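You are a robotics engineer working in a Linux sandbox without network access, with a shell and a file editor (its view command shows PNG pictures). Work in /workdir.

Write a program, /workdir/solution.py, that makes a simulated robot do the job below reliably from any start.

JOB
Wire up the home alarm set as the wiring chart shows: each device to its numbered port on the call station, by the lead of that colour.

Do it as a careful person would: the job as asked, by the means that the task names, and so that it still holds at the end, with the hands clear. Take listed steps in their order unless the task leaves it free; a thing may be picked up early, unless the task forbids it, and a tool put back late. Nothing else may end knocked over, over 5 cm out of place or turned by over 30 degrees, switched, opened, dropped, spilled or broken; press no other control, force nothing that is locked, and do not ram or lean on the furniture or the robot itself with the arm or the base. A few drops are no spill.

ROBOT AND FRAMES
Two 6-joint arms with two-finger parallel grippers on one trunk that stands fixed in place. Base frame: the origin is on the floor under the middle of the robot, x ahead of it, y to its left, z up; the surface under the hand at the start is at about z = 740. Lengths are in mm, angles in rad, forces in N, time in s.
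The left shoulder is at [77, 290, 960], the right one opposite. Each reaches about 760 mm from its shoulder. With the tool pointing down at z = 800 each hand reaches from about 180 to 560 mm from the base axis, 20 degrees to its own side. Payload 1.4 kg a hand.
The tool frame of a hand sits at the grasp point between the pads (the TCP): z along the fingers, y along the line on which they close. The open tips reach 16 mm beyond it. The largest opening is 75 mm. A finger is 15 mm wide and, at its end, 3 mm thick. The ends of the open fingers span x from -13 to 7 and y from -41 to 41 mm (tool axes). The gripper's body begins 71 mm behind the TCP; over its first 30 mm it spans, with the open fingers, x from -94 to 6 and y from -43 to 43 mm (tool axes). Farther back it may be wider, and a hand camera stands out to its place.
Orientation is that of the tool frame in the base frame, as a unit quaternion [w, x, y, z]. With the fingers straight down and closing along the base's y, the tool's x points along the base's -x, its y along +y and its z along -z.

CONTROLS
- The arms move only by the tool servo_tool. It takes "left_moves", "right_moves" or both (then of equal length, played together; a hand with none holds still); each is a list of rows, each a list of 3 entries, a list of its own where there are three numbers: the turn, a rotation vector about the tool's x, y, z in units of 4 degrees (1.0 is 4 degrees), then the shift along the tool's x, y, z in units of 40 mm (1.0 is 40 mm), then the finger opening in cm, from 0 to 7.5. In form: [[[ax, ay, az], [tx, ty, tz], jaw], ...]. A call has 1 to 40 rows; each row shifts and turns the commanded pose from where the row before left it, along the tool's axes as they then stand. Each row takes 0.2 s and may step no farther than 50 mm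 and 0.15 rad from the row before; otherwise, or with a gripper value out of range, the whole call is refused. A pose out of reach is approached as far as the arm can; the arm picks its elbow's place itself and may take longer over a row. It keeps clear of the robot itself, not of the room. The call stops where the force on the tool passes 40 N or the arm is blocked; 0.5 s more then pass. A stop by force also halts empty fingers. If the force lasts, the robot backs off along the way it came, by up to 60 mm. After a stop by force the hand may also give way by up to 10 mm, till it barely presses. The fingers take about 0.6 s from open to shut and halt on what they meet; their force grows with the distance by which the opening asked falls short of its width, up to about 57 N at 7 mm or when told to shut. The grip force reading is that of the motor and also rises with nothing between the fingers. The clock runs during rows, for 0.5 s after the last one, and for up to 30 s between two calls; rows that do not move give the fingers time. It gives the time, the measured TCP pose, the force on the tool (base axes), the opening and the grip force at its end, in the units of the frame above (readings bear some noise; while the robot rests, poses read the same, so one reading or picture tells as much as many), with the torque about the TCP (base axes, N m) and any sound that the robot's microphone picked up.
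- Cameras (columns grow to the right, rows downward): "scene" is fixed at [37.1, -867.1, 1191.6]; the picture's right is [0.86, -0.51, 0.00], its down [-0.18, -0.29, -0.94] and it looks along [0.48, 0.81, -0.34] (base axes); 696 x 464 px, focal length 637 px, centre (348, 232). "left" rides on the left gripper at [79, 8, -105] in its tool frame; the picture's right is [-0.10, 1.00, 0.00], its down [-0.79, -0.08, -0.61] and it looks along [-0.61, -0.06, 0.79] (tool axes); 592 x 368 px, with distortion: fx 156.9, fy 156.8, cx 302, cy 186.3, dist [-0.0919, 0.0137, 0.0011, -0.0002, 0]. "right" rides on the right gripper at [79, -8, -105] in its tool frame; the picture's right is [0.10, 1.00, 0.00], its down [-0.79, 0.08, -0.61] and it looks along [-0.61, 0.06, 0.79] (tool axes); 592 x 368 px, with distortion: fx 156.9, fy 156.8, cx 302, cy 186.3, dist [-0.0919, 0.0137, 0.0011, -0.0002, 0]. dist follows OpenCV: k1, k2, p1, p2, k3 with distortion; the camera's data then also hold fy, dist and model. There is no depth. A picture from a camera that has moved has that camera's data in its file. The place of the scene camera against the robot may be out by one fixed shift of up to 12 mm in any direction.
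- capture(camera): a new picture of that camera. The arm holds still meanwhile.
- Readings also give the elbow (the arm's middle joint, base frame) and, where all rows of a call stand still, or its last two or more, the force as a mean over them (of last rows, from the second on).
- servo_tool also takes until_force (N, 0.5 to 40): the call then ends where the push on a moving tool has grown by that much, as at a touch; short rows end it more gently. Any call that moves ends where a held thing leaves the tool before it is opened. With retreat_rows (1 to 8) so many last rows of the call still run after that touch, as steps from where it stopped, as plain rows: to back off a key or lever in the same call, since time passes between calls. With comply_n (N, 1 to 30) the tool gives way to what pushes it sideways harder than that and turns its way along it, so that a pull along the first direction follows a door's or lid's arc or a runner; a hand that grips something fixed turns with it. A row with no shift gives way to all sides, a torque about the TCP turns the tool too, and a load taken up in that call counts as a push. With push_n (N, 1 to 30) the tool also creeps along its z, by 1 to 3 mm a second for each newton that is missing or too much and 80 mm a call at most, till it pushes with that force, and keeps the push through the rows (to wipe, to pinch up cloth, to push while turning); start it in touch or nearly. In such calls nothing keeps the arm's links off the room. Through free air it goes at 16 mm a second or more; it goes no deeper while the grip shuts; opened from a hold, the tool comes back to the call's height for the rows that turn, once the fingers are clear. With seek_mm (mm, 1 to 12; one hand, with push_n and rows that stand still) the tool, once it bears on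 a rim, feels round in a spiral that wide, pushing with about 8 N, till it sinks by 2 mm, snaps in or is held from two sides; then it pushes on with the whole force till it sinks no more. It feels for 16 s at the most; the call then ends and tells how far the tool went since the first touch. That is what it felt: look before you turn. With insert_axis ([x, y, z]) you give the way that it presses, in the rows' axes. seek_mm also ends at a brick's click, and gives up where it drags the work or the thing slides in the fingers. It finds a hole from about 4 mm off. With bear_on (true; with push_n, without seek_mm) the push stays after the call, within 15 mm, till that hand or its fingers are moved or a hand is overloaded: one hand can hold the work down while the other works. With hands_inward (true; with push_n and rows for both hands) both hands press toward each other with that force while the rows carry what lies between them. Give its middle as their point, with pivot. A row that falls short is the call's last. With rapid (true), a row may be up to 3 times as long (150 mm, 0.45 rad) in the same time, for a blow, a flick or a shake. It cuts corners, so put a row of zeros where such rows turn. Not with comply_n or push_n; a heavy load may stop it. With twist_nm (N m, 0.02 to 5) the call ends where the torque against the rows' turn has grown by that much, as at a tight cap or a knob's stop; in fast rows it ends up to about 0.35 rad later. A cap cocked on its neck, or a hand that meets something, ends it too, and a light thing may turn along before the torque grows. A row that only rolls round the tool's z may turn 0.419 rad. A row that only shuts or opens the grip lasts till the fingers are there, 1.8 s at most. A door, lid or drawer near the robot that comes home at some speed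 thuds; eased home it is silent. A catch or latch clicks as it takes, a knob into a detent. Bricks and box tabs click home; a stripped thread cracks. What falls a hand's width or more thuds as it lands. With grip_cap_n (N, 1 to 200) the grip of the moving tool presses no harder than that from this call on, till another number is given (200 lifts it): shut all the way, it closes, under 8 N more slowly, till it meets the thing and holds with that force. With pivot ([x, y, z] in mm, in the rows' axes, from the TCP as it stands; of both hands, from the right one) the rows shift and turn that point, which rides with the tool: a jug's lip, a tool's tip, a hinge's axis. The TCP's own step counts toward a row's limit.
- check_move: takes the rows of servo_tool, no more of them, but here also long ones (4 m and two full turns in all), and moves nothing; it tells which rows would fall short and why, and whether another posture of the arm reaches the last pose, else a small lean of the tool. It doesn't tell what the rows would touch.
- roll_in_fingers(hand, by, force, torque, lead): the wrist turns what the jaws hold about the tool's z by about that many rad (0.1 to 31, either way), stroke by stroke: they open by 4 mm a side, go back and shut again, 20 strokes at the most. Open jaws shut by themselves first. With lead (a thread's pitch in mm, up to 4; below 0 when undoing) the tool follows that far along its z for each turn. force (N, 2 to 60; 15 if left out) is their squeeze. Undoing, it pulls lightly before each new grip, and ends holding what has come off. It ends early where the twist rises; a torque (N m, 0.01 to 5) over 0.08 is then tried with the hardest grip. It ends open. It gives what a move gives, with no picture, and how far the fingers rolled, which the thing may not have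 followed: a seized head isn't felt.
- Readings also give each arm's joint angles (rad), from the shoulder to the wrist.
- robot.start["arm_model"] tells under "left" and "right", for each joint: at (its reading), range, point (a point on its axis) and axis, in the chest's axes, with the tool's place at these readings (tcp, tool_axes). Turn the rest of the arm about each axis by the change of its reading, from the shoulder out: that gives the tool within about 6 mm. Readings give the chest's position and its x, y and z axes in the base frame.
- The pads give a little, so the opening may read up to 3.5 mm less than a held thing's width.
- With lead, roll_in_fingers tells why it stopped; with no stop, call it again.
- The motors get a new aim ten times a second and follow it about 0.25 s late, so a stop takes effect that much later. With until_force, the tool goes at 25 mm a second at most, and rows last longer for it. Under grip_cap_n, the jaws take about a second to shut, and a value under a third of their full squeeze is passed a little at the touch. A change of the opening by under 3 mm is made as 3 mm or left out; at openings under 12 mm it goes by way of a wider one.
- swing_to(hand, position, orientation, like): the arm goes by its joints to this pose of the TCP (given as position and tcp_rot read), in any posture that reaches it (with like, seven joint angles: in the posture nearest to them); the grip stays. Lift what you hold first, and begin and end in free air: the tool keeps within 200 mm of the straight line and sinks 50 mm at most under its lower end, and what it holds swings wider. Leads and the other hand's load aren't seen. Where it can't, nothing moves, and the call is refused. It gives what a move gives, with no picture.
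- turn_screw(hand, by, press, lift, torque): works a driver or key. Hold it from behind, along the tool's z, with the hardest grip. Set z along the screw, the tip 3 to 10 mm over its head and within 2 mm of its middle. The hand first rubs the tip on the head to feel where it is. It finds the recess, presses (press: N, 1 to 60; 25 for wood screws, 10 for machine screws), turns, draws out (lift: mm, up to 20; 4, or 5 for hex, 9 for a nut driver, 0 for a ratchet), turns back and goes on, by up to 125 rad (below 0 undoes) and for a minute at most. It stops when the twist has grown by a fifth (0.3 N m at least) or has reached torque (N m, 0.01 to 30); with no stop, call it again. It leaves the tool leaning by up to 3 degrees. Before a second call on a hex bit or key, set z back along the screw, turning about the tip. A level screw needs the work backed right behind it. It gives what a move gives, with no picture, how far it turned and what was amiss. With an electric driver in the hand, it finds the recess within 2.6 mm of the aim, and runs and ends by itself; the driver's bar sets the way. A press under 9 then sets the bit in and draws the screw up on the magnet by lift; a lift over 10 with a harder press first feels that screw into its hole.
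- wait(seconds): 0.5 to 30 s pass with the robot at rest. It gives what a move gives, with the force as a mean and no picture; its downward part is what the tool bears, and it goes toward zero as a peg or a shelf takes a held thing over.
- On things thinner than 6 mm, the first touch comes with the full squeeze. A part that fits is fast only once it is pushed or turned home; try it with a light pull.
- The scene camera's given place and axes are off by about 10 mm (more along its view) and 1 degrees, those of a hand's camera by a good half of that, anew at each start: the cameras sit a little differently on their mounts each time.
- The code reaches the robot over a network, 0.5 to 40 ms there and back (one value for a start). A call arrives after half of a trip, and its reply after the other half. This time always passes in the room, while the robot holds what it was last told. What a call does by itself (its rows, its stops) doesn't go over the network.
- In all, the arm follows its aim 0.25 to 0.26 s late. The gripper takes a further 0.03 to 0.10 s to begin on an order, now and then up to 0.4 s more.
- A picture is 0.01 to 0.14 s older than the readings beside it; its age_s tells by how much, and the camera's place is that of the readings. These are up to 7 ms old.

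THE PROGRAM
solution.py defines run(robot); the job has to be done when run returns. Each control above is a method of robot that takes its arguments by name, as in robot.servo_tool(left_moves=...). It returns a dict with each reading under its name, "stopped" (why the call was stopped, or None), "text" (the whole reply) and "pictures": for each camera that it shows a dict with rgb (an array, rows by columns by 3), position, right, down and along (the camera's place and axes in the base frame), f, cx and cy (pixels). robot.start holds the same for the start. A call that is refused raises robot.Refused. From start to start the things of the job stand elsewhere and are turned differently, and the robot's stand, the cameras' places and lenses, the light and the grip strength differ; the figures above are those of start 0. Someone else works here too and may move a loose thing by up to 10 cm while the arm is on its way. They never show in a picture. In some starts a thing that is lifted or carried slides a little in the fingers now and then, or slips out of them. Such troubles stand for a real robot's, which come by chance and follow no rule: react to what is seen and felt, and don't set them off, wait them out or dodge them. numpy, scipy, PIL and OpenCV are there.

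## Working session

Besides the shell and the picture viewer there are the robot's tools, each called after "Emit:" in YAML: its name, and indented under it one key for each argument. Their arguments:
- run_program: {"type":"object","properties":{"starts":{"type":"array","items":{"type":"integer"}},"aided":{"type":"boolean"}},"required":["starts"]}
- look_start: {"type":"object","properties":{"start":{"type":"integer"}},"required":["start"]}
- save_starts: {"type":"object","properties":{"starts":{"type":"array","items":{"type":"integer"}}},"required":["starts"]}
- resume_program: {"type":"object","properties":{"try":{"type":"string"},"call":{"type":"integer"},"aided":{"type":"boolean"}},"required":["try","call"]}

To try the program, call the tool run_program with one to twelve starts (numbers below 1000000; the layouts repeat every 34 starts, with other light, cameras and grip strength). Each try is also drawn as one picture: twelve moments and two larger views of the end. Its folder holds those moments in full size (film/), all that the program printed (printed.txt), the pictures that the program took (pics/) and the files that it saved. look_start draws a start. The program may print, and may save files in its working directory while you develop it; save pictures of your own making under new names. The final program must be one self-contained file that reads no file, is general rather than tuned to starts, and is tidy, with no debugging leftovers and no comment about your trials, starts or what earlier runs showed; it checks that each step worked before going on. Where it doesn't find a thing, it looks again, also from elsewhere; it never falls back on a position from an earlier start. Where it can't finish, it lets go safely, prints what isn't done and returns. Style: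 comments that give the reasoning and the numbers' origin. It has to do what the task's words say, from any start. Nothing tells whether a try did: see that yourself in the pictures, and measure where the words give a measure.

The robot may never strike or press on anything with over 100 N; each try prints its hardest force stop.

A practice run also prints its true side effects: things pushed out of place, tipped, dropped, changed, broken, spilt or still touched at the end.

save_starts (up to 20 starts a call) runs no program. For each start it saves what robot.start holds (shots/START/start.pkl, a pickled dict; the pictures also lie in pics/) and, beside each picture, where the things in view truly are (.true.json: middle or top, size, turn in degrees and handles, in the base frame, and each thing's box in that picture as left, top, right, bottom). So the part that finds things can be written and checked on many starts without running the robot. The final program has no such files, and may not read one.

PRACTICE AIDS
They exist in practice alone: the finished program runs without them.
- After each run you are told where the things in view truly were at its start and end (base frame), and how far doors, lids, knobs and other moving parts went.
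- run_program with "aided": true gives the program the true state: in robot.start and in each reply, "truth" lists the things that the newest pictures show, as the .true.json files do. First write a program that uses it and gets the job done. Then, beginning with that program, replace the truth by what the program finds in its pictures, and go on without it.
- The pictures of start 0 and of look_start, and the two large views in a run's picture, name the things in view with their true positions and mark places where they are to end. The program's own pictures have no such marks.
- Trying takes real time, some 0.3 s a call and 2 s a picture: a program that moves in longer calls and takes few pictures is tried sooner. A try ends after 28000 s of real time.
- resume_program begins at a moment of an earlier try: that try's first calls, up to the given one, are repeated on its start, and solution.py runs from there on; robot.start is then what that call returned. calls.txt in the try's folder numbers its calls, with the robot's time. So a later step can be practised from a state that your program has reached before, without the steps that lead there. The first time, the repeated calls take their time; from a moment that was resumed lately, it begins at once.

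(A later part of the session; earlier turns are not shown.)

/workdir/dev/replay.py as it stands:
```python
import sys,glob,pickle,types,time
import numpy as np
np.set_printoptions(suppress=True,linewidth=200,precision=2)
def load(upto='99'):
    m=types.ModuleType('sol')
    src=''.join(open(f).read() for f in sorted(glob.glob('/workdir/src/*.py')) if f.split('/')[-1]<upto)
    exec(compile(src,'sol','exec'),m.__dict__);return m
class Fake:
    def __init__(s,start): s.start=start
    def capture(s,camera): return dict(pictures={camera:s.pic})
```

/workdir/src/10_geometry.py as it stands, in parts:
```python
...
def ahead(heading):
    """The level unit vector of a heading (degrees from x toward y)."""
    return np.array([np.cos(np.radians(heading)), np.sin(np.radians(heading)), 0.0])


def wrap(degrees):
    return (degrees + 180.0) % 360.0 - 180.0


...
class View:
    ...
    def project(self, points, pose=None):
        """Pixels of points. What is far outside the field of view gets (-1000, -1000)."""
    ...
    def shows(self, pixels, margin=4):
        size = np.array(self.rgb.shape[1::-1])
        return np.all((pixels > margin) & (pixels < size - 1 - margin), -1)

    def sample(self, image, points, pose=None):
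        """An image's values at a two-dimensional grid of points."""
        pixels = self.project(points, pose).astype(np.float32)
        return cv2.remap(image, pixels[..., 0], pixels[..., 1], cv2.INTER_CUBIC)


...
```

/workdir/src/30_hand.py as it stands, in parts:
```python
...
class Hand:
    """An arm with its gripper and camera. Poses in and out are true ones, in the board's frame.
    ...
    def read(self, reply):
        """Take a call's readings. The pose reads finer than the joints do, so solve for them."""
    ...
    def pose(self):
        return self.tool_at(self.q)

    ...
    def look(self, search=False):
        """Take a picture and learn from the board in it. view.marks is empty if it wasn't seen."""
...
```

```bash
cd /workdir; cat > src/40_leads.py <<'E'


# ------------------------------------------------------------------ the leads

# Hue (degrees), tolerance and saturation of each lead, with the table taken as grey.
# Yellow's tolerance is narrow because wood lies at hues up to 35.
COLOURS = {"red": (2, 13, 0.66), "yellow": (46, 11, 0.68), "green": (130, 40, 0.52), "blue": (225, 25, 0.6)}

# A plug along its axis, from the middle of its round body: the cord's sleeve behind, the pin ahead.
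BODY_RADIUS, BODY_HALF, SLEEVE, PIN = 6.0, 14.0, 10.0, 14.0


class Plug:
    def __init__(self, middle, heading, pitch=0.0):
        self.middle, self.heading, self.pitch = np.array(middle, float), wrap(heading), pitch

    @property
    def axis(self):
        return np.cos(np.radians(self.pitch)) * ahead(self.heading) + np.sin(np.radians(self.pitch)) * UP

    def at(self, along):
        return self.middle + along * self.axis


def tint(view, colour):
    """Per pixel: how much of a lead's colour it has (in proportion to the share that the lead
    covers), and how pure that is (1 on the lead, whatever the shade)."""
    if colour not in view.tints:
        x, y = np.mgrid[-200:-10:8.0, -300:300:8.0]
        points = np.stack([x, y + np.clip(view.pose[0][1], -250, 150), 0 * x], -1)
        table = view.sample(view.rgb, points)[view.shows(view.project(points))]
        if len(table) < 50:
            table = view.rgb[:len(view.rgb) // 2].reshape(-1, 3)
        white = np.median(table[table.min(1) >= np.percentile(table.min(1), 40)], 0)
        image = cv2.GaussianBlur(view.rgb / white, (0, 0), 0.5)
        hue, saturation, value = cv2.split(cv2.cvtColor(image, cv2.COLOR_RGB2HSV))
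        wanted, tolerance, full = COLOURS[colour]
        amount = saturation * value * np.clip(2.5 - 2.5 * np.abs(wrap(hue - wanted)) / tolerance, 0, 1)
        view.tints[colour] = amount, np.clip(amount / np.maximum(value, 0.3) / full, 0, 1)
    return view.tints[colour]


def table_grid(step, z):
    x, y = np.mgrid[-260:340:step, -700:640:step]
    return np.stack([x, y, np.full_like(x, z)], -1)


def likeness(view, colour, middles, axes):
    """How well plugs with these middles and axes (n by 3) explain the picture, up to 1: a body
    of the lead's colour, bare beside and before it, and the thinner sleeve behind it."""
    across = np.cross(axes, middles - view.pose[0])
    across /= np.linalg.norm(across, axis=1)[:, None]

    def purity(along, aside):
        along, aside = (np.ravel(a)[:, None] for a in np.meshgrid(along, aside))
        points = middles[:, None] + along * axes[:, None] + aside * across[:, None]
        return view.sample(tint(view, colour)[1], points)

    body = np.sort(purity([-11, -4, 4, 11], [-3.5, 3.5]), 1)[:, :6].mean(1)
    left, right = purity([-10, 0, 10], [11]).mean(1), purity([-10, 0, 10], [-11]).mean(1)
    # Seen at a slant, the body's ends cover more of the line that it lies on.
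    sight = middles - view.pose[0]
    sight /= np.linalg.norm(sight, axis=1)[:, None]
    cosine = np.abs(np.sum(sight * axes, 1))
    cover = (BODY_RADIUS * cosine / np.sqrt(1.001 - cosine ** 2))[:, None] * axes
    middles = middles + cover
    before = purity([19, 23], [-2, 2]).mean(1)
    middles = middles - 2 * cover
    sleeve, bare = purity([-19, -23], [0]).mean(1), purity([-21], [-7, 7]).mean(1)
    return (body - 0.6 * np.minimum(left, right) - 0.25 * np.maximum(left, right)
            - 0.4 * before - 0.3 * bare - 0.5 * np.maximum(0, 0.8 - sleeve))


def find_plugs(view, colour, near=None):
    """Plugs of a colour that lie on the table, the likeliest first; with `near`, only
    those within 25 mm of that point."""
    grid = table_grid(2.5, BODY_RADIUS)
    usable = np.linalg.norm(grid - view.pose[0], axis=2) < 2.6 * view.pose[0][2] + 60
    usable &= (grid[..., 0] < -8) | (np.abs(grid[..., 1]) > 270)  # not on the board
    if near is not None:
        usable &= np.linalg.norm(grid - near, axis=2) < 25
    thick = cv2.erode(view.sample(tint(view, colour)[1], grid), np.ones((3, 3)))
    spots = grid[usable & (thick > 0.5)]
    spots = spots[::1 + len(spots) // 2000]
    if not len(spots):
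        return []
    headings = np.arange(0, 360, 12.0)
    scores = np.array([likeness(view, colour, spots, np.tile(ahead(h), (len(spots), 1))) for h in headings])
    plugs = []
    while scores.max() > 0.3 and len(plugs) < 4:
        turn, spot = np.unravel_index(scores.argmax(), scores.shape)
        plug = fit_plug([view], colour, Plug(spots[spot], headings[turn]), np.diag([4, 4, 0, 10, 0]))
        plug.score = likeness(view, colour, plug.middle[None], plug.axis[None])[0]
        offset = spots - plug.middle
        scores[:, (np.abs(offset @ plug.axis) < 26) & (np.abs(np.cross(offset, plug.axis)[:, 2]) < 9)] = 0
        scores[:, np.linalg.norm(spots - spots[spot], axis=1) < 6] = 0
        if plug.score > 0.4:
            plugs.append(plug)
    return sorted(plugs, key=lambda plug: -plug.score)


def outline_distance(view, plug, pixels, back, front):
    """How far pixels lie outside the outline of a cone on the plug's axis, whose ends
    are given as (place along the axis, radius)."""
    across = ahead(plug.heading + 90)
    angles = np.linspace(0, 2 * np.pi, 20, endpoint=False)[:, None]
    ring = 1.01 * (np.cos(angles) * across + np.sin(angles) * np.cross(plug.axis, across))
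    corners = view.project(np.vstack([plug.at(along) + radius * ring for along, radius in (back, front)]))
    corners = corners[cv2.convexHull(corners.astype(np.float32), returnPoints=False).ravel()]
    edges = np.roll(corners, -1, 0) - corners
    normals = edges[:, ::-1] * [1, -1] / (np.linalg.norm(edges, axis=1)[:, None] + 1e-9)
    return (pixels @ normals.T - np.sum(corners * normals, 1)).max(1)


def fit_plug(views, colour, guess, doubts):
    """Shift and turn a plug till its outline fits the pictures. Each row of `doubts` is a way in
    which the guess may be off, by about that much: x, y, z, heading and pitch."""
    doubts = np.array([row for row in doubts if np.any(row)], float)
    body = (-BODY_HALF, BODY_RADIUS), (BODY_HALF, BODY_RADIUS)
    sleeve = (-BODY_HALF - SLEEVE, 2.6), (-BODY_HALF, 3.8)

    def changed(amounts):
        change = amounts @ doubts
        return Plug(guess.middle + change[:3], guess.heading + change[3], guess.pitch + change[4])

    def misfit(amounts):
        plug, parts = changed(amounts), [amounts]
        for view, pixels, seen in patches:
            distance = np.minimum(*(outline_distance(view, plug, pixels, *part) for part in (body, sleeve)))
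            # The light on the plug may change evenly across it.
            shapes = ndtr(-distance / 1.0)[:, None] * np.c_[np.ones(len(pixels)), pixels - pixels.mean(0)]
            parts.append((shapes @ np.linalg.lstsq(shapes, seen, rcond=None)[0] - seen) / 0.2)
        return np.concatenate(parts)

    amounts = np.zeros(len(doubts))
    for _ in range(2):
        plug, patches = changed(amounts), []
        for view in views:
            middle = np.rint(view.project(plug.middle)).astype(int)
            pixels = np.mgrid[-45:46, -45:46].reshape(2, -1).T + middle
            pixels = pixels[view.shows(pixels, 0)]
            distance = outline_distance(view, plug, pixels, *body)
            pixels, distance = pixels[distance < 4], distance[distance < 4]
            seen = tint(view, colour)[0][pixels[:, 1], pixels[:, 0]]
            if np.sum(distance < 0) > 10:
                patches.append((view, pixels, seen / max(np.percentile(seen[distance < 0], 60), 0.05)))
        amounts = least_squares(misfit, amounts, loss="soft_l1", diff_step=None, x_scale=0.3, max_nfev=15,
                                ftol=1e-3).x
    return changed(amounts)
E
cat > dev/t_plug.py <<'E'
import sys;sys.path.insert(0,'dev')
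from replay import *
S=load()
for n in (0,6,13):
    D=pickle.load(open(f'runs/006_start{n}/log.pkl','rb'));rb=Fake(D['start'])
    for h in('left','right'):
        H=S.Hand(rb,h);found=False;col='red' if h=='left' else 'yellow';O=[];t=time.time()
        for e in D['log']:
            if e['kind']!='pic' or e['h']!=h:continue
            H.read(e['r']);rb.pic=e['pic'];v=H.look(not found);found|=bool(v.marks)
            if len(v.marks)<8:continue
            O+=[(v,p) for p in S.find_plugs(v,col)]
        B=S.rot(S.UP*H.state[3]);print(n,h,time.time()-t)
        T={tuple(t['centre']):t for e in D['log'] if e['kind']=='pic' for t in e['truth'] if t['name']==col+' plug'}
        used=set()
        for c,t in T.items():
            cb=(np.array(c)-H.state[:3])@B;cb[2]=6
            L=[(v,p) for v,p in O if np.linalg.norm(p.middle-cb)<25];used|={id(p) for v,p in L}
            if not L: print('   none');continue
            A=np.array([np.r_[p.middle[:2],p.heading,p.score] for v,p in L]);f=S.fit_plug([v for v,p in L],col,L[0][1],np.diag([4,4,4,10,0]))
            print('  ',len(L),'true',cb[:2],t['yaw']+90,'mean',A.mean(0),'sd',A.std(0),'min',A[:,3].min().round(2),'joint',f.middle,round(f.heading,1))
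        print('   other',[(p.middle.round(),round(p.score,2)) for v,p in O if id(p) not in used])
E
python3 dev/t_plug.py
```

```text
0 left 6.2980616092681885
   20 true [-81.03 299.96] -19.0 mean [-80.37 295.64 -10.67   0.76] sd [ 3.43  3.86 37.65  0.21] min 0.42 joint [-74.76 301.62   0.66] -19.0
   26 true [-97.51 249.78] -19.0 mean [-96.66 246.08 -18.13   0.86] sd [1.57 3.61 1.29 0.12] min 0.55 joint [-91.54 252.2    1.03] -18.6
   other [(array([ 156., -296.,    6.]), np.float32(0.67)), (array([ 156., -294.,    6.]), np.float32(0.6))]
0 right 6.0431389808654785
   15 true [ -80.41 -214.36] -15.0 mean [ -76.31 -213.08  -15.47    0.83] sd [1.2  3.4  0.52 0.12] min 0.53 joint [ -70.88 -215.63    0.66] -15.5
   16 true [ -94.32 -264.38] -15.0 mean [ -89.94 -260.34  -15.65    0.79] sd [1.36 4.63 0.52 0.18] min 0.46 joint [ -85.9  -265.24    1.35] -15.9
   other [(array([  14., -545.,    6.]), np.float32(0.47))]
6 left 5.800304174423218
   14 true [-70.9  339.22] -8.0 mean [-75.03 341.66  -7.65   0.82] sd [2.23 3.1  1.44 0.19] min 0.41 joint [-67.79 347.34  -0.17] -8.0
   22 true [-77.79 288.21] -8.0 mean [-82.39 290.27  -7.25   0.8 ] sd [2.91 4.07 2.19 0.19] min 0.46 joint [-75.48 295.49   0.6 ] -7.6
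   other []
6 right 5.278857707977295
   18 true [-122.43 -248.48] -1.0 mean [-120.11 -244.87   -1.82    0.81] sd [1.46 4.38 1.79 0.14] min 0.48 joint [-116.33 -248.81    0.04] -1.1
   14 true [-123.57 -300.47] -1.0 mean [-121.71 -295.3    -1.48    0.84] sd [1.23 4.06 1.42 0.14] min 0.56 joint [-117.19 -300.46    0.68] -1.1
   other [(array([   2., -526.,    6.]), np.float32(0.56)), (array([   2., -527.,    6.]), np.float32(0.55))]
13 left 4.772224187850952
   7 true [-103.8   355.05] 36.0 mean [-103.    354.38   35.35    0.83] sd [2.5  6.25 0.56 0.18] min 0.59 joint [-95.28 361.93   0.77] 35.2
   13 true [-73.87 313.01] 36.0 mean [-73.56 314.09  35.38   0.83] sd [3.3  4.5  0.74 0.16] min 0.54 joint [-65.57 319.43   1.37] 35.6
   other []
13 right 6.118422985076904
   18 true [ -61.43 -323.73] -1.0 mean [ -70.81 -311.54    7.34    0.73] sd [ 3.67  3.82 39.85  0.18] min 0.42 joint [ -61.54 -316.41    0.71] -1.6
   17 true [ -62.9  -374.72] -1.0 mean [ -72.42 -361.06   -2.35    0.69] sd [ 3.79  3.66 58.54  0.14] min 0.43 joint [ -63.2  -367.27    0.83] -1.5
   other [(array([  -9., -526.,    6.]), np.float32(0.61)), (array([  -3., -520.,    6.]), np.float32(0.57)), (array([ -12., -521.,    6.]), np.float32(0.59)), (array([  -4., -515.,    6.]), np.float32(0.53)), (array([  -2., -518.,    6.]), np.float32(0.47)), (array([  -2., -518.,    6.]), np.float32(0.46)), (array([  -1., -519.,    6.]), np.float32(0.42)), (array([  -8., -529.,    6.]), np.float32(0.42)), (array([  -1., -519.,    6.]), np.float32(0.45)), (array([  10., -540.,    6.]), np.float32(0.4)), (array([  -9., -528.,    6.]), np.float32(0.61)), (array([  -3., -521.,    6.]), np.float32(0.52))]
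```

```bash
cd /workdir; ls; ls src dev runs; cat src/10_geometry.py src/20_board.py
```

```text
dev
pics
runs
shots
solution.py
src
start0
view
dev:
V.pkl
V2.pkl
V3.pkl
ba.py
base.py
boot.py
col.py
geo.py
kinfit.py
kinfit2.py
lay.py
mont.py
replay.py
t_plug.py
t_touch.py
t_track.py
tips.py

runs:
002_start1
004_start0
005_start0
005_start13
005_start6
006_start0
006_start13
006_start6
007_start13

src:
10_geometry.py
20_board.py
30_hand.py
40_leads.py
import cv2
import numpy as np
from PIL import Image, ImageDraw, ImageFont
from scipy.optimize import least_squares
from scipy.spatial.transform import Rotation
from scipy.special import ndtr

UP = np.array([0.0, 0.0, 1.0])


# ------------------------------------------------------------------ geometry

def rot(vector):
    return cv2.Rodrigues(np.asarray(vector, float))[0]


def rot_vector(matrix):
    return Rotation.from_matrix(matrix).as_rotvec()


def ahead(heading):
    """The level unit vector of a heading (degrees from x toward y)."""
    return np.array([np.cos(np.radians(heading)), np.sin(np.radians(heading)), 0.0])


def wrap(degrees):
    return (degrees + 180.0) % 360.0 - 180.0


def tool_axes(heading, tilt):
    """Fingers down, then raised by `tilt` degrees toward the heading. They close
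    across the heading, and the camera is behind them."""
    return rot(UP * np.radians(heading)) @ rot([0, -np.radians(tilt), 0]) @ np.diag([-1.0, 1.0, -1.0])


def between(start, end, step=25.0, turn=0.09):
    """Poses along the straight way from one pose to another, without the first."""
    (p0, r0), (p1, r1) = start, end
    swing = rot_vector(r0.T @ r1)
    n = int(max(np.linalg.norm(p1 - p0) / step, np.linalg.norm(swing) / turn)) + 1
    return [(p0 + (p1 - p0) * k / n, r0 @ rot(swing * k / n)) for k in range(1, n + 1)]


class View:
    """A hand camera's picture and where the camera stood, in the board's frame."""

    def __init__(self, picture, pose):
        self.rgb = picture["rgb"].astype(np.float32)
        self.focal = np.array([picture["f"], picture.get("fy", picture["f"])])
        self.centre = np.array([picture["cx"], picture["cy"]])
        self.dist = np.array(picture.get("dist", np.zeros(5)), float)
        self.pose = pose
        self.marks = []
        self.tints = {}

    def project(self, points, pose=None):
        """Pixels of points. What is far outside the field of view gets (-1000, -1000)."""
        position, axes = pose or self.pose
        local = (points - position) @ axes
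        depth = np.maximum(local[..., 2], 1e-3)
        x, y = local[..., 0] / depth, local[..., 1] / depth
        k1, k2, p1, p2, k3 = self.dist
        r = np.minimum(x * x + y * y, 9.0)
        gain = 1 + r * (k1 + r * (k2 + r * k3))
        pixels = np.stack([x * gain + 2 * p1 * x * y + p2 * (r + 2 * x * x),
                           y * gain + 2 * p2 * x * y + p1 * (r + 2 * y * y)], -1)
        return np.where(r[..., None] < 9.0, pixels * self.focal + self.centre, -1000.0)

    def shows(self, pixels, margin=4):
        size = np.array(self.rgb.shape[1::-1])
        return np.all((pixels > margin) & (pixels < size - 1 - margin), -1)

    def sample(self, image, points, pose=None):
        """An image's values at a two-dimensional grid of points."""
        pixels = self.project(points, pose).astype(np.float32)
        return cv2.remap(image, pixels[..., 0], pixels[..., 1], cv2.INTER_CUBIC)


class Chain:
    """One arm's six joints, from the model that the robot gives at the start."""
    JOINTS = [0, 1, 3, 4, 5, 6]  # the third of the seven readings is a dummy

    def __init__(self, start, side):
        model = start["arm_model"][side]
        chest, axes = np.array(start["chest position"]), np.array(start["chest axes"])
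        self.at = np.array(model["at"])[self.JOINTS]
        self.low, self.high = np.array(model["range"])[self.JOINTS].T
        self.points = np.array(model["point"])[self.JOINTS] @ axes + chest
        self.axes = np.array(model["axis"])[self.JOINTS] @ axes
        self.axes /= np.linalg.norm(self.axes, axis=1)[:, None]
        self.tcp = np.array(model["tcp"]) @ axes + chest
        self.tool = Rotation.from_matrix((np.array(model["tool_axes"]) @ axes).T).as_matrix()

    def forward(self, q):
        """The tool's position and axes, and each joint's axis and point."""
        turn, shift, axes, points = np.eye(3), np.zeros(3), [], []
        for axis, point, angle in zip(self.axes, self.points, q - self.at):
            axes.append(turn @ axis)
            points.append(turn @ point + shift)
            turn = turn @ rot(axis * angle)
            shift = points[-1] - turn @ point
        return turn @ self.tcp + shift, turn @ self.tool, np.array(axes), np.array(points)

    def inverse(self, pose, q):
        """Joint angles near q for a pose, and whether they reach it (damped Newton steps;
        200 mm, about the hand's length, weighs turns against shifts)."""
        for _ in range(25):
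            position, tool, axes, points = self.forward(q)
            miss = np.r_[pose[0] - position, 200 * rot_vector(pose[1] @ tool.T)]
            if np.abs(miss).max() < 0.02:
                break
            jacobian = np.vstack([np.cross(axes, position - points).T, 200 * axes.T])
            step = np.linalg.solve(jacobian.T @ jacobian + 50 * np.eye(6), jacobian.T @ miss)
            q = np.clip(q + step / max(1.0, np.abs(step).max() / 0.5), self.low, self.high)
        return q, np.abs(miss).max() < 0.5


# ------------------------------------------------------------------ the board

# The board's frame: the origin is on the table below the middle of the call
# station's front, x points into the sockets, y to the left and z up. The sizes
# below are those of the alarm set, measured from pictures taken all round it.
SOCKET_Z = 30.0
SOCKETS = {"door": 238.0, "smoke": 150.0, "port 1": 66.0, "port 2": 22.0,
           "port 3": -22.0, "port 4": -66.0, "gas": -137.8, "help": -224.6}

# Marks on the fronts, which lie in one plane: text ("" for a dot), y, z, width, height.
NAMES = [("DOOR", 238.3, 48.3, 40.5, 9.7), ("SMOKE", 150.9, 48.3, 59.3, 11.6),
         ("1", 66.6, 50.3, 5.1, 17.1), ("2", 22.2, 50.6, 9.1, 17.4),
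         ("3", -21.4, 50.7, 8.9, 17.3), ("4", -65.3, 50.5, 10.9, 20.2),
         ("GAS", -137.2, 48.2, 34.9, 11.8), ("HELP", -224.5, 47.7, 44.6, 11.2)]
LAMPS = [("", 238.2, 76.6, 8.6, 8.6), ("", -137.9, 65.2, 8.6, 8.6)]
MARKS = NAMES + LAMPS + [("", y, SOCKET_Z, 4.8, 4.8) for y in SOCKETS.values()]


def draw_mark(text, width, height):
    """A mark's ink at 1 mm a pixel, with 4 mm of blank around it."""
    if text:
        sheet = Image.new("L", (600, 200))
        ImageDraw.Draw(sheet).text((20, 20), text, 255, ImageFont.load_default(100), stroke_width=3)
    else:
        sheet = Image.new("L", (102, 102))
        ImageDraw.Draw(sheet).ellipse((1, 1, 100, 100), 255)
    ink = np.array(sheet.crop(sheet.getbbox()), np.float32) / 255
    rows, columns = ink.shape
    ink = cv2.copyMakeBorder(ink, 50, 50, 50, 50, cv2.BORDER_CONSTANT)
    ink = cv2.GaussianBlur(ink, (0, 0), sigmaX=0.4 * columns / width, sigmaY=0.4 * rows / height)
    half_w, half_h = int(width / 2 + 4), int(height / 2 + 4)
    y, x = np.mgrid[-half_h:half_h + 1, -half_w:half_w + 1].astype(np.float32)
    return cv2.remap(ink, (x / width + 0.5) * columns + 49.5, (y / height + 0.5) * rows + 49.5,
                     cv2.INTER_LINEAR)


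INK = [draw_mark(text, width, height) for text, _, _, width, height in MARKS]


def front_grid(y, z, half_w, half_h, step=1.0):
    """Points on the plane of the fronts, laid out as one sees them standing before it."""
    down, right = np.mgrid[-half_h:half_h + 1, -half_w:half_w + 1] * step
    return np.stack([np.zeros_like(right), y - right, z - down], -1)


def match_marks(view, radius):
    """[(point, pixel)] for each mark that shows within `radius` mm of where it should."""
    gray, faintest = view.rgb.mean(2), view.rgb.min(2)
    found = []
    for (text, y, z, _, _), ink in zip(MARKS, INK):
        point = np.array([0.0, y, z])
        pixels = view.project(point + np.array([[0, 0, 0], [0, 1, 0], [0, 0, 1]]))
        if view.pose[0][0] > -30 or not view.shows(pixels, 8).all():
            continue
        grain = 1 / np.linalg.norm(pixels[1:] - pixels[0], axis=1)  # mm a pixel
        if grain.max() > (4.5 if text else 3.0):
            continue
        rows, columns = ink.shape
        grid = front_grid(y, z, columns // 2 + radius, rows // 2 + radius)
        blurred = cv2.GaussianBlur(ink, (0, 0), sigmaX=0.9 * grain[0], sigmaY=0.9 * grain[1])
        score = cv2.matchTemplate(-view.sample(gray, grid), blurred, cv2.TM_CCOEFF_NORMED)
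        i, j = np.unravel_index(score.argmax(), score.shape)
        if score[i, j] < 0.7 or min(i, j) == 0 or max(i, j) == 2 * radius:
            continue
        # A finger, plug or cord in front of the mark has to cross its blank rim.
        patch = view.sample(faintest, grid[i:i + rows, j:j + columns])
        rim = np.r_[patch[0], patch[-1], patch[:, 0], patch[:, -1]]
        if rim.min() < 0.62 * np.median(rim) or np.median(rim) < 0.2 * np.percentile(faintest, 80):
            continue
        peak = [0.5 * (a - c) / (a - 2 * b + c) for a, b, c in (score[i, j - 1:j + 2], score[i - 1:i + 2, j])]
        found.append((point, view.project(point + [0, radius - j - peak[0], radius - i - peak[1]])))
    return found


def search_board(view):
    """Where the eight names show, as [(point, pixel)], when the board may be 150 mm and
    15 degrees from where the view's pose has it. The picture is laid on trial planes,
    and the row of names is slid, stretched and slanted over each."""
    gray = cv2.GaussianBlur(view.rgb.mean(2), (0, 0), 0.5)
    inks = [cv2.GaussianBlur(ink, (0, 0), 2.0)[::2, ::2] for ink in INK[:len(NAMES)]]
    places = np.array([name[1:3] for name in NAMES]) - [0, 50]
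    grid = front_grid(0, 50, 240, 55, 2.0)
    best, pixels = 0.0, None
    for depth in range(-120, 121, 40):
        for yaw in np.radians(np.arange(-15, 16, 6)):
            plane = grid @ rot(UP * yaw).T + [depth, 0, 0]
            flat = -view.sample(gray, plane)
            scores = []
            for ink in inks:
                i, j = ink.shape[0] // 2, ink.shape[1] // 2
                padded = cv2.copyMakeBorder(flat, i, i, j, j, cv2.BORDER_REPLICATE)
                scores.append(cv2.matchTemplate(padded, ink, cv2.TM_CCOEFF_NORMED))
            loose = [cv2.dilate(np.maximum(s, 0) ** 2, np.ones((3, 5))) for s in scores]
            for scale in np.arange(0.93, 1.08, 0.02):
                for slant in np.radians(np.arange(-8, 8.1, 1.0)):
                    at = np.rint([[20 - 0.5 * scale * (z + y * slant), 135 - 0.5 * scale * y]
                                  for y, z in places]).astype(int)
                    total = sum(s[i:i + 70, j:j + 210] for s, (i, j) in zip(loose, at))
                    if total.max() > best:
                        best, pixels = total.max(), []
                        for s, (i, j) in zip(scores, at + np.unravel_index(total.argmax(), total.shape)):
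                            near = s[i - 1:i + 2, j - 2:j + 3]
                            a, b = np.unravel_index(near.argmax(), near.shape)
                            pixels.append(view.project(plane[i + a - 1, j + b - 2]) if near.max() > 0.55 else None)
    return [(np.array([0.0, name[1], name[2]]), pixel)
            for name, pixel in zip(NAMES, pixels or []) if pixel is not None]


def find_tip(view, pixel, radius):
    """The end of the dark finger near a pixel, if plain table lies behind it.
    The camera is upside down, so the fingers point to the picture's top."""
    left, top = np.rint(pixel).astype(int) - radius
    patch = view.rgb[top:top + 2 * radius + 12, left:left + 2 * radius + 1].max(2)
    patch = cv2.resize(patch, None, fx=4, fy=4, interpolation=cv2.INTER_CUBIC)
    dark, light = np.percentile(patch[-24:], 5), np.median(patch[:24])
    if light < 1.7 * dark:
        return None
    _, labels, stats, _ = cv2.connectedComponentsWithStats(np.uint8(patch < (dark + light) / 2))
    rows, columns = np.nonzero(labels == 1 + stats[1:, cv2.CC_STAT_AREA].argmax())
    if rows.min() < 6 or rows.max() < len(patch) - 1:
        return None
    return np.array([left + (columns[rows <= rows.min() + 4].mean() + 0.5) / 4 - 0.5, top + rows.min() / 4 - 0.5])
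```

```bash
cd /workdir; cat src/30_hand.py src/40_leads.py
```

```text
# ------------------------------------------------------------------ one arm

class Trouble(Exception):
    """A step did not work; the message says how."""


class Hand:
    """An arm with its gripper and camera. Poses in and out are true ones, in the board's frame.

    The readings are off by degrees, so a Kalman filter learns from every picture of the
    board: the board's place, each joint's offset, the sag of the three joints that carry
    the weight, the camera's seat on the gripper, and a play that changes as joints move."""
    BOARD, OFFSET, SAG, SEAT, PLAY = slice(0, 4), slice(4, 10), slice(10, 13), slice(13, 19), slice(19, 25)
    PLAY_SPREAD = np.radians([0.15, 0.12, 0.12, 0.25, 0.25, 0.2])
    # How far (rad) each joint comes to rest behind its command; refined as the arm moves.
    FRICTION = np.array([0.006, 0.018, 0.017, 0.019, 0.017, 0.015])

    def __init__(self, robot, side):
        self.robot, self.side = robot, side
        self.sign = 1 if side == "left" else -1
        self.chain = Chain(robot.start, side)
        self.jaw = robot.start[side + "_grip_width"]
        self.read(robot.start)
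        self.command = self.q
        self.friction = np.array([-self.FRICTION, self.FRICTION])
        picture = robot.start["pictures"][side]
        position, tool = self.chain.forward(self.q)[:2]
        axes = Rotation.from_matrix(np.array([picture[k] for k in ("right", "down", "along")]).T).as_matrix()
        self.seat = (picture["position"] - position) @ tool, tool.T @ axes
        # Until it is seen, the board is taken to be half a metre ahead, on the 740 mm table.
        self.state = np.r_[510.0, 0.0, 740.0, np.zeros(22)]
        self.spread = np.diag(np.r_[100, 150, 4, 0.2, np.radians([1, 0.8, 0.8, 2.5, 2.5, 2.5, 0.25, 0.25, 0.3]),
                                    [6.0] * 3, np.radians([0.6] * 3), self.PLAY_SPREAD] ** 2)
        self.q_seen = self.q

    # ---- where the hand is

    def read(self, reply):
        """Take a call's readings. The pose reads finer than the joints do, so solve for them."""
        w, x, y, z = reply[self.side + "_tcp_rot"]
        pose = np.array(reply[self.side + "_position"]), Rotation.from_quat([x, y, z, w]).as_matrix()
        self.q = self.chain.inverse(pose, np.array(reply[self.side + "_joint angles"])[Chain.JOINTS])[0]
        self.width = reply[self.side + "_grip_width"]
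        self.force = np.array(reply[self.side + "_force"])
        self.reply = reply

    def levers(self, q):
        """The hand's weight's lever about the three pitch joints, in dm from a middling posture."""
        position, tool, axes, points = self.chain.forward(q)
        weight = position + tool @ [-44, 0, -110]
        return -np.cross(axes[1:4], weight - points[1:4])[:, 2] / 100 - [3.5, 2.5, 0.5]

    def joint_error(self, levers, state):
        return state[self.OFFSET] + state[self.PLAY] + np.r_[0, state[self.SAG] * levers, 0, 0]

    def tool_at(self, q, state=None, levers=None):
        state = self.state if state is None else state
        levers = self.levers(q) if levers is None else levers
        position, tool = self.chain.forward(q + self.joint_error(levers, state))[:2]
        board = rot(UP * state[3])
        return (position - state[:3]) @ board, board.T @ tool

    def camera_on(self, pose, state=None):
        seat = (self.state if state is None else state)[self.SEAT]
        return pose[0] + pose[1] @ (self.seat[0] + seat[:3]), pose[1] @ rot(seat[3:]) @ self.seat[1]

    @property
    def pose(self):
        return self.tool_at(self.q)

    def joints_for(self, pose, near):
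        """The readings at which the tool truly has this pose, and whether it can."""
        board = rot(UP * self.state[3])
        error = self.joint_error(self.levers(near), self.state)
        q, reached = self.chain.inverse((board @ pose[0] + self.state[:3], board @ pose[1]), near + error)
        return q - self.joint_error(self.levers(q - error), self.state), reached

    # ---- learning from pictures

    def learn(self, view, marks, tips=(), noise=0.25):
        """The filter's state and spread after seeing [(point, pixel)] of board marks and of
        fingertips (tool frame). Iterated, with ever less weight on what does not fit."""
        levers = self.levers(self.q)
        seen = np.array([pixel for _, pixel in [*marks, *tips]]).ravel()

        def expected(state):
            position, tool = pose = self.tool_at(self.q, state, levers)
            points = [p for p, _ in marks] + [position + tool @ p for p, _ in tips]
            return view.project(np.array(points), self.camera_on(pose, state)).ravel()

        state, steps = self.state, np.sqrt(np.diag(self.spread)) * 1e-3
        for slack in (np.inf, np.inf, 4.0, 2.0, 2.0):
            now = expected(state)
            jacobian = np.array([expected(state + step) - now for step in np.diag(steps)]).T / steps
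            miss = np.linalg.norm((seen - now).reshape(-1, 2), axis=1).repeat(2)
            variance = np.diag(noise ** 2 + (miss / slack) ** 2 + (miss / slack) ** 4 / noise ** 2)
            gain = np.linalg.solve(jacobian @ self.spread @ jacobian.T + variance, jacobian @ self.spread).T
            state = self.state + gain @ (seen - now + jacobian @ (state - self.state))
        fitting = np.sum(np.linalg.norm((seen - expected(state)).reshape(-1, 2), axis=1) < 3 * noise)
        spread = self.spread - gain @ jacobian @ self.spread
        return state, (spread + spread.T) / 2, fitting

    def look(self, search=False):
        """Take a picture and learn from the board in it. view.marks is empty if it wasn't seen."""
        picture = self.robot.capture(camera=self.side)["pictures"][self.side]
        # The farther a joint has moved, the less is left of the play it had.
        kept = np.ones(len(self.state))
        kept[self.PLAY] = 0.9 * np.exp(-np.abs(self.q - self.q_seen) / 0.3)
        self.state, self.spread, self.q_seen = self.state * kept, self.spread * np.outer(kept, kept), self.q
        self.spread[self.PLAY, self.PLAY] += np.diag(self.PLAY_SPREAD ** 2 * (1 - kept[self.PLAY] ** 2))
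        view = View(picture, self.camera_on(self.pose))
        state, spread = self.state, self.spread
        if search:
            names = search_board(view)
            if len(names) < 5:
                return view
            state = self.learn(view, names, noise=0.7)[0]
        for radius in (12, 6, 3):
            view.pose = self.camera_on(self.tool_at(self.q, state), state)
            marks = match_marks(view, radius)
            if len(marks) < 3:
                break
            state, spread, fitting = self.learn(view, marks)
            if radius < 12 and fitting >= max(8 if search else 3, 0.75 * len(marks)):
                self.state, self.spread, view.marks = state, spread, marks
                break
        view.pose = self.camera_on(self.pose)
        return view

    def learn_seat(self, view):
        """Fix the camera's seat from the two fingertips; tells whether both were seen."""
        position, tool = self.pose
        # The corners of the 3 mm thick tips that are nearest to the camera.
        corners = [np.array([7.0, side * (self.width / 2 + 1.5), 16.0]) for side in (-1, 1)]
        tips = [(corner, find_tip(view, view.project(position + tool @ corner), 18)) for corner in corners]
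        if any(pixel is None for _, pixel in tips):
            return False
        state, spread, fitting = self.learn(view, [], tips, noise=0.4)
        if fitting == 2:
            self.state, self.spread = state, spread
        return fitting == 2

    # ---- moving

    def send(self, commands, jaw=None, **options):
        """Play joint commands as rows, in as many calls as it takes."""
        self.jaw = self.jaw if jaw is None else jaw
        rows, last = [], self.chain.forward(self.command)[:2]
        for q in commands:
            for pose in between(last, self.chain.forward(q)[:2], 48.0, 0.145):
                turn, shift = rot_vector(last[1].T @ pose[1]), (pose[0] - last[0]) @ last[1]
                rows.append([(np.degrees(turn) / 4).tolist(), (shift / 40).tolist(), self.jaw / 10])
                last = pose
        for first in range(0, len(rows), 40):
            self.read(self.robot.servo_tool(**{self.side + "_moves": rows[first:first + 40]}, **options))
            if self.reply["stopped"]:
                self.command = self.q  # a stop takes the command back to about where the tool is
                return False
        self.command = commands[-1]
        return True

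    def follow(self, path, jaw=None, **options):
        """Move the joints along a path of readings. Each joint's command leads it by the
        friction, in the direction it is to go, so that it doesn't stop short."""
        lead, last, commands = self.command - self.q, self.q, []
        low, high = np.minimum(self.friction[0], lead), np.maximum(self.friction[1], lead)
        for q in path:
            lead = np.clip(lead + 12 * (q - last), low, high)
            gone = np.abs(q - self.q) > 0.03
            low, high = np.where(gone, self.friction[0], low), np.where(gone, self.friction[1], high)
            commands.append(np.clip(q + lead, self.chain.low, self.chain.high))
            last = q
        return self.send(commands + commands[-1:], jaw, **options)

    def move(self, *poses, jaw=None, step=25.0, free=True):
        """Go through poses by straight lines. `free`: it ends touching nothing."""
        path, last = [self.q], self.pose
        for target in poses:
            for pose in between(last, target, step):
                q, reached = self.joints_for(pose, path[-1])
                path.append(q)
            if not reached:
                raise Trouble(f"the {self.side} hand cannot reach {np.round(target[0])}")
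            last = target
        if not self.follow(path[1:], jaw):
            raise Trouble(f"the {self.side} hand was {self.reply['stopped']}")
        if free:
            final, lag = path[-1] - path[max(0, len(path) - 3)], self.command - self.q
            for row, way in ((0, -1), (1, 1)):
                slid = (way * final > 0.02) & (way * lag > 0)
                self.friction[row] += 0.15 * slid * (np.clip(lag, -0.03, 0.03) - self.friction[row])

    def grip(self, jaw):
        self.send([self.command] * 4, jaw)

    def relax(self):
        """Set the command to where the tool is, so that it presses on nothing."""
        position, tool = self.chain.forward(self.q)[:2]
        x, y, z, w = Rotation.from_matrix(tool).as_quat()
        self.command = self.q
        self.read(self.robot.swing_to(hand=self.side, position=position.tolist(), orientation=[w, x, y, z]))


# ------------------------------------------------------------------ the leads

# Hue (degrees), tolerance and saturation of each lead, with the table taken as grey.
# Yellow's tolerance is narrow because wood lies at hues up to 35.
COLOURS = {"red": (2, 13, 0.66), "yellow": (46, 11, 0.68), "green": (130, 40, 0.52), "blue": (225, 25, 0.6)}

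# A plug along its axis, from the middle of its round body: the cord's sleeve behind, the pin ahead.
BODY_RADIUS, BODY_HALF, SLEEVE, PIN = 6.0, 14.0, 10.0, 14.0


class Plug:
    def __init__(self, middle, heading, pitch=0.0):
        self.middle, self.heading, self.pitch = np.array(middle, float), wrap(heading), pitch

    @property
    def axis(self):
        return np.cos(np.radians(self.pitch)) * ahead(self.heading) + np.sin(np.radians(self.pitch)) * UP

    def at(self, along):
        return self.middle + along * self.axis


def tint(view, colour):
    """Per pixel: how much of a lead's colour it has (in proportion to the share that the lead
    covers), and how pure that is (1 on the lead, whatever the shade)."""
    if colour not in view.tints:
        x, y = np.mgrid[-200:-10:8.0, -300:300:8.0]
        points = np.stack([x, y + np.clip(view.pose[0][1], -250, 150), 0 * x], -1)
        table = view.sample(view.rgb, points)[view.shows(view.project(points))]
        if len(table) < 50:
            table = view.rgb[:len(view.rgb) // 2].reshape(-1, 3)
        white = np.median(table[table.min(1) >= np.percentile(table.min(1), 40)], 0)
        image = cv2.GaussianBlur(view.rgb / white, (0, 0), 0.5)
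        hue, saturation, value = cv2.split(cv2.cvtColor(image, cv2.COLOR_RGB2HSV))
        wanted, tolerance, full = COLOURS[colour]
        amount = saturation * value * np.clip(2.5 - 2.5 * np.abs(wrap(hue - wanted)) / tolerance, 0, 1)
        view.tints[colour] = amount, np.clip(amount / np.maximum(value, 0.3) / full, 0, 1)
    return view.tints[colour]


def table_grid(step, z):
    x, y = np.mgrid[-260:340:step, -700:640:step]
    return np.stack([x, y, np.full_like(x, z)], -1)


def likeness(view, colour, middles, axes):
    """How well plugs with these middles and axes (n by 3) explain the picture, up to 1: a body
    of the lead's colour, bare beside and before it, and the thinner sleeve behind it."""
    across = np.cross(axes, middles - view.pose[0])
    across /= np.linalg.norm(across, axis=1)[:, None]

    def purity(along, aside):
        along, aside = (np.ravel(a)[:, None] for a in np.meshgrid(along, aside))
        points = middles[:, None] + along * axes[:, None] + aside * across[:, None]
        return view.sample(tint(view, colour)[1], points)

    body = np.sort(purity([-11, -4, 4, 11], [-3.5, 3.5]), 1)[:, :6].mean(1)
    left, right = purity([-10, 0, 10], [11]).mean(1), purity([-10, 0, 10], [-11]).mean(1)
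    # Seen at a slant, the body's ends cover more of the line that it lies on.
    sight = middles - view.pose[0]
    sight /= np.linalg.norm(sight, axis=1)[:, None]
    cosine = np.abs(np.sum(sight * axes, 1))
    cover = (BODY_RADIUS * cosine / np.sqrt(1.001 - cosine ** 2))[:, None] * axes
    middles = middles + cover
    before = purity([19, 23], [-2, 2]).mean(1)
    middles = middles - 2 * cover
    sleeve, bare = purity([-19, -23], [0]).mean(1), purity([-21], [-7, 7]).mean(1)
    return (body - 0.6 * np.minimum(left, right) - 0.25 * np.maximum(left, right)
            - 0.4 * before - 0.3 * bare - 0.5 * np.maximum(0, 0.8 - sleeve))


def find_plugs(view, colour, near=None):
    """Plugs of a colour that lie on the table, the likeliest first; with `near`, only
    those within 25 mm of that point."""
    grid = table_grid(2.5, BODY_RADIUS)
    usable = np.linalg.norm(grid - view.pose[0], axis=2) < 2.6 * view.pose[0][2] + 60
    usable &= (grid[..., 0] < -8) | (np.abs(grid[..., 1]) > 270)  # not on the board
    if near is not None:
        usable &= np.linalg.norm(grid - near, axis=2) < 25
    thick = cv2.erode(view.sample(tint(view, colour)[1], grid), np.ones((3, 3)))
    spots = grid[usable & (thick > 0.5)]
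    spots = spots[::1 + len(spots) // 2000]
    if not len(spots):
        return []
    headings = np.arange(0, 360, 12.0)
    scores = np.array([likeness(view, colour, spots, np.tile(ahead(h), (len(spots), 1))) for h in headings])
    plugs = []
    while scores.max() > 0.3 and len(plugs) < 4:
        turn, spot = np.unravel_index(scores.argmax(), scores.shape)
        plug = fit_plug([view], colour, Plug(spots[spot], headings[turn]), np.diag([4, 4, 0, 10, 0]))
        plug.score = likeness(view, colour, plug.middle[None], plug.axis[None])[0]
        offset = spots - plug.middle
        scores[:, (np.abs(offset @ plug.axis) < 26) & (np.abs(np.cross(offset, plug.axis)[:, 2]) < 9)] = 0
        scores[:, np.linalg.norm(spots - spots[spot], axis=1) < 6] = 0
        if plug.score > 0.4:
            plugs.append(plug)
    return sorted(plugs, key=lambda plug: -plug.score)


def outline_distance(view, plug, pixels, back, front):
    """How far pixels lie outside the outline of a cone on the plug's axis, whose ends
    are given as (place along the axis, radius)."""
    across = ahead(plug.heading + 90)
    angles = np.linspace(0, 2 * np.pi, 20, endpoint=False)[:, None]
    ring = 1.01 * (np.cos(angles) * across + np.sin(angles) * np.cross(plug.axis, across))
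    corners = view.project(np.vstack([plug.at(along) + radius * ring for along, radius in (back, front)]))
    corners = corners[cv2.convexHull(corners.astype(np.float32), returnPoints=False).ravel()]
    edges = np.roll(corners, -1, 0) - corners
    normals = edges[:, ::-1] * [1, -1] / (np.linalg.norm(edges, axis=1)[:, None] + 1e-9)
    return (pixels @ normals.T - np.sum(corners * normals, 1)).max(1)


def fit_plug(views, colour, guess, doubts):
    """Shift and turn a plug till its outline fits the pictures. Each row of `doubts` is a way in
    which the guess may be off, by about that much: x, y, z, heading and pitch."""
    doubts = np.array([row for row in doubts if np.any(row)], float)
    body = (-BODY_HALF, BODY_RADIUS), (BODY_HALF, BODY_RADIUS)
    sleeve = (-BODY_HALF - SLEEVE, 2.6), (-BODY_HALF, 3.8)

    def changed(amounts):
        change = amounts @ doubts
        return Plug(guess.middle + change[:3], guess.heading + change[3], guess.pitch + change[4])

    def misfit(amounts):
        plug, parts = changed(amounts), [amounts]
        for view, pixels, seen in patches:
            distance = np.minimum(*(outline_distance(view, plug, pixels, *part) for part in (body, sleeve)))
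            # The light on the plug may change evenly across it.
            shapes = ndtr(-distance / 1.0)[:, None] * np.c_[np.ones(len(pixels)), pixels - pixels.mean(0)]
            parts.append((shapes @ np.linalg.lstsq(shapes, seen, rcond=None)[0] - seen) / 0.2)
        return np.concatenate(parts)

    amounts = np.zeros(len(doubts))
    for _ in range(2):
        plug, patches = changed(amounts), []
        for view in views:
            middle = np.rint(view.project(plug.middle)).astype(int)
            pixels = np.mgrid[-45:46, -45:46].reshape(2, -1).T + middle
            pixels = pixels[view.shows(pixels, 0)]
            distance = outline_distance(view, plug, pixels, *body)
            pixels, distance = pixels[distance < 4], distance[distance < 4]
            seen = tint(view, colour)[0][pixels[:, 1], pixels[:, 0]]
            if np.sum(distance < 0) > 10:
                patches.append((view, pixels, seen / max(np.percentile(seen[distance < 0], 60), 0.05)))
        amounts = least_squares(misfit, amounts, loss="soft_l1", diff_step=None, x_scale=0.3, max_nfev=15,
                                ftol=1e-3).x
    return changed(amounts)
```

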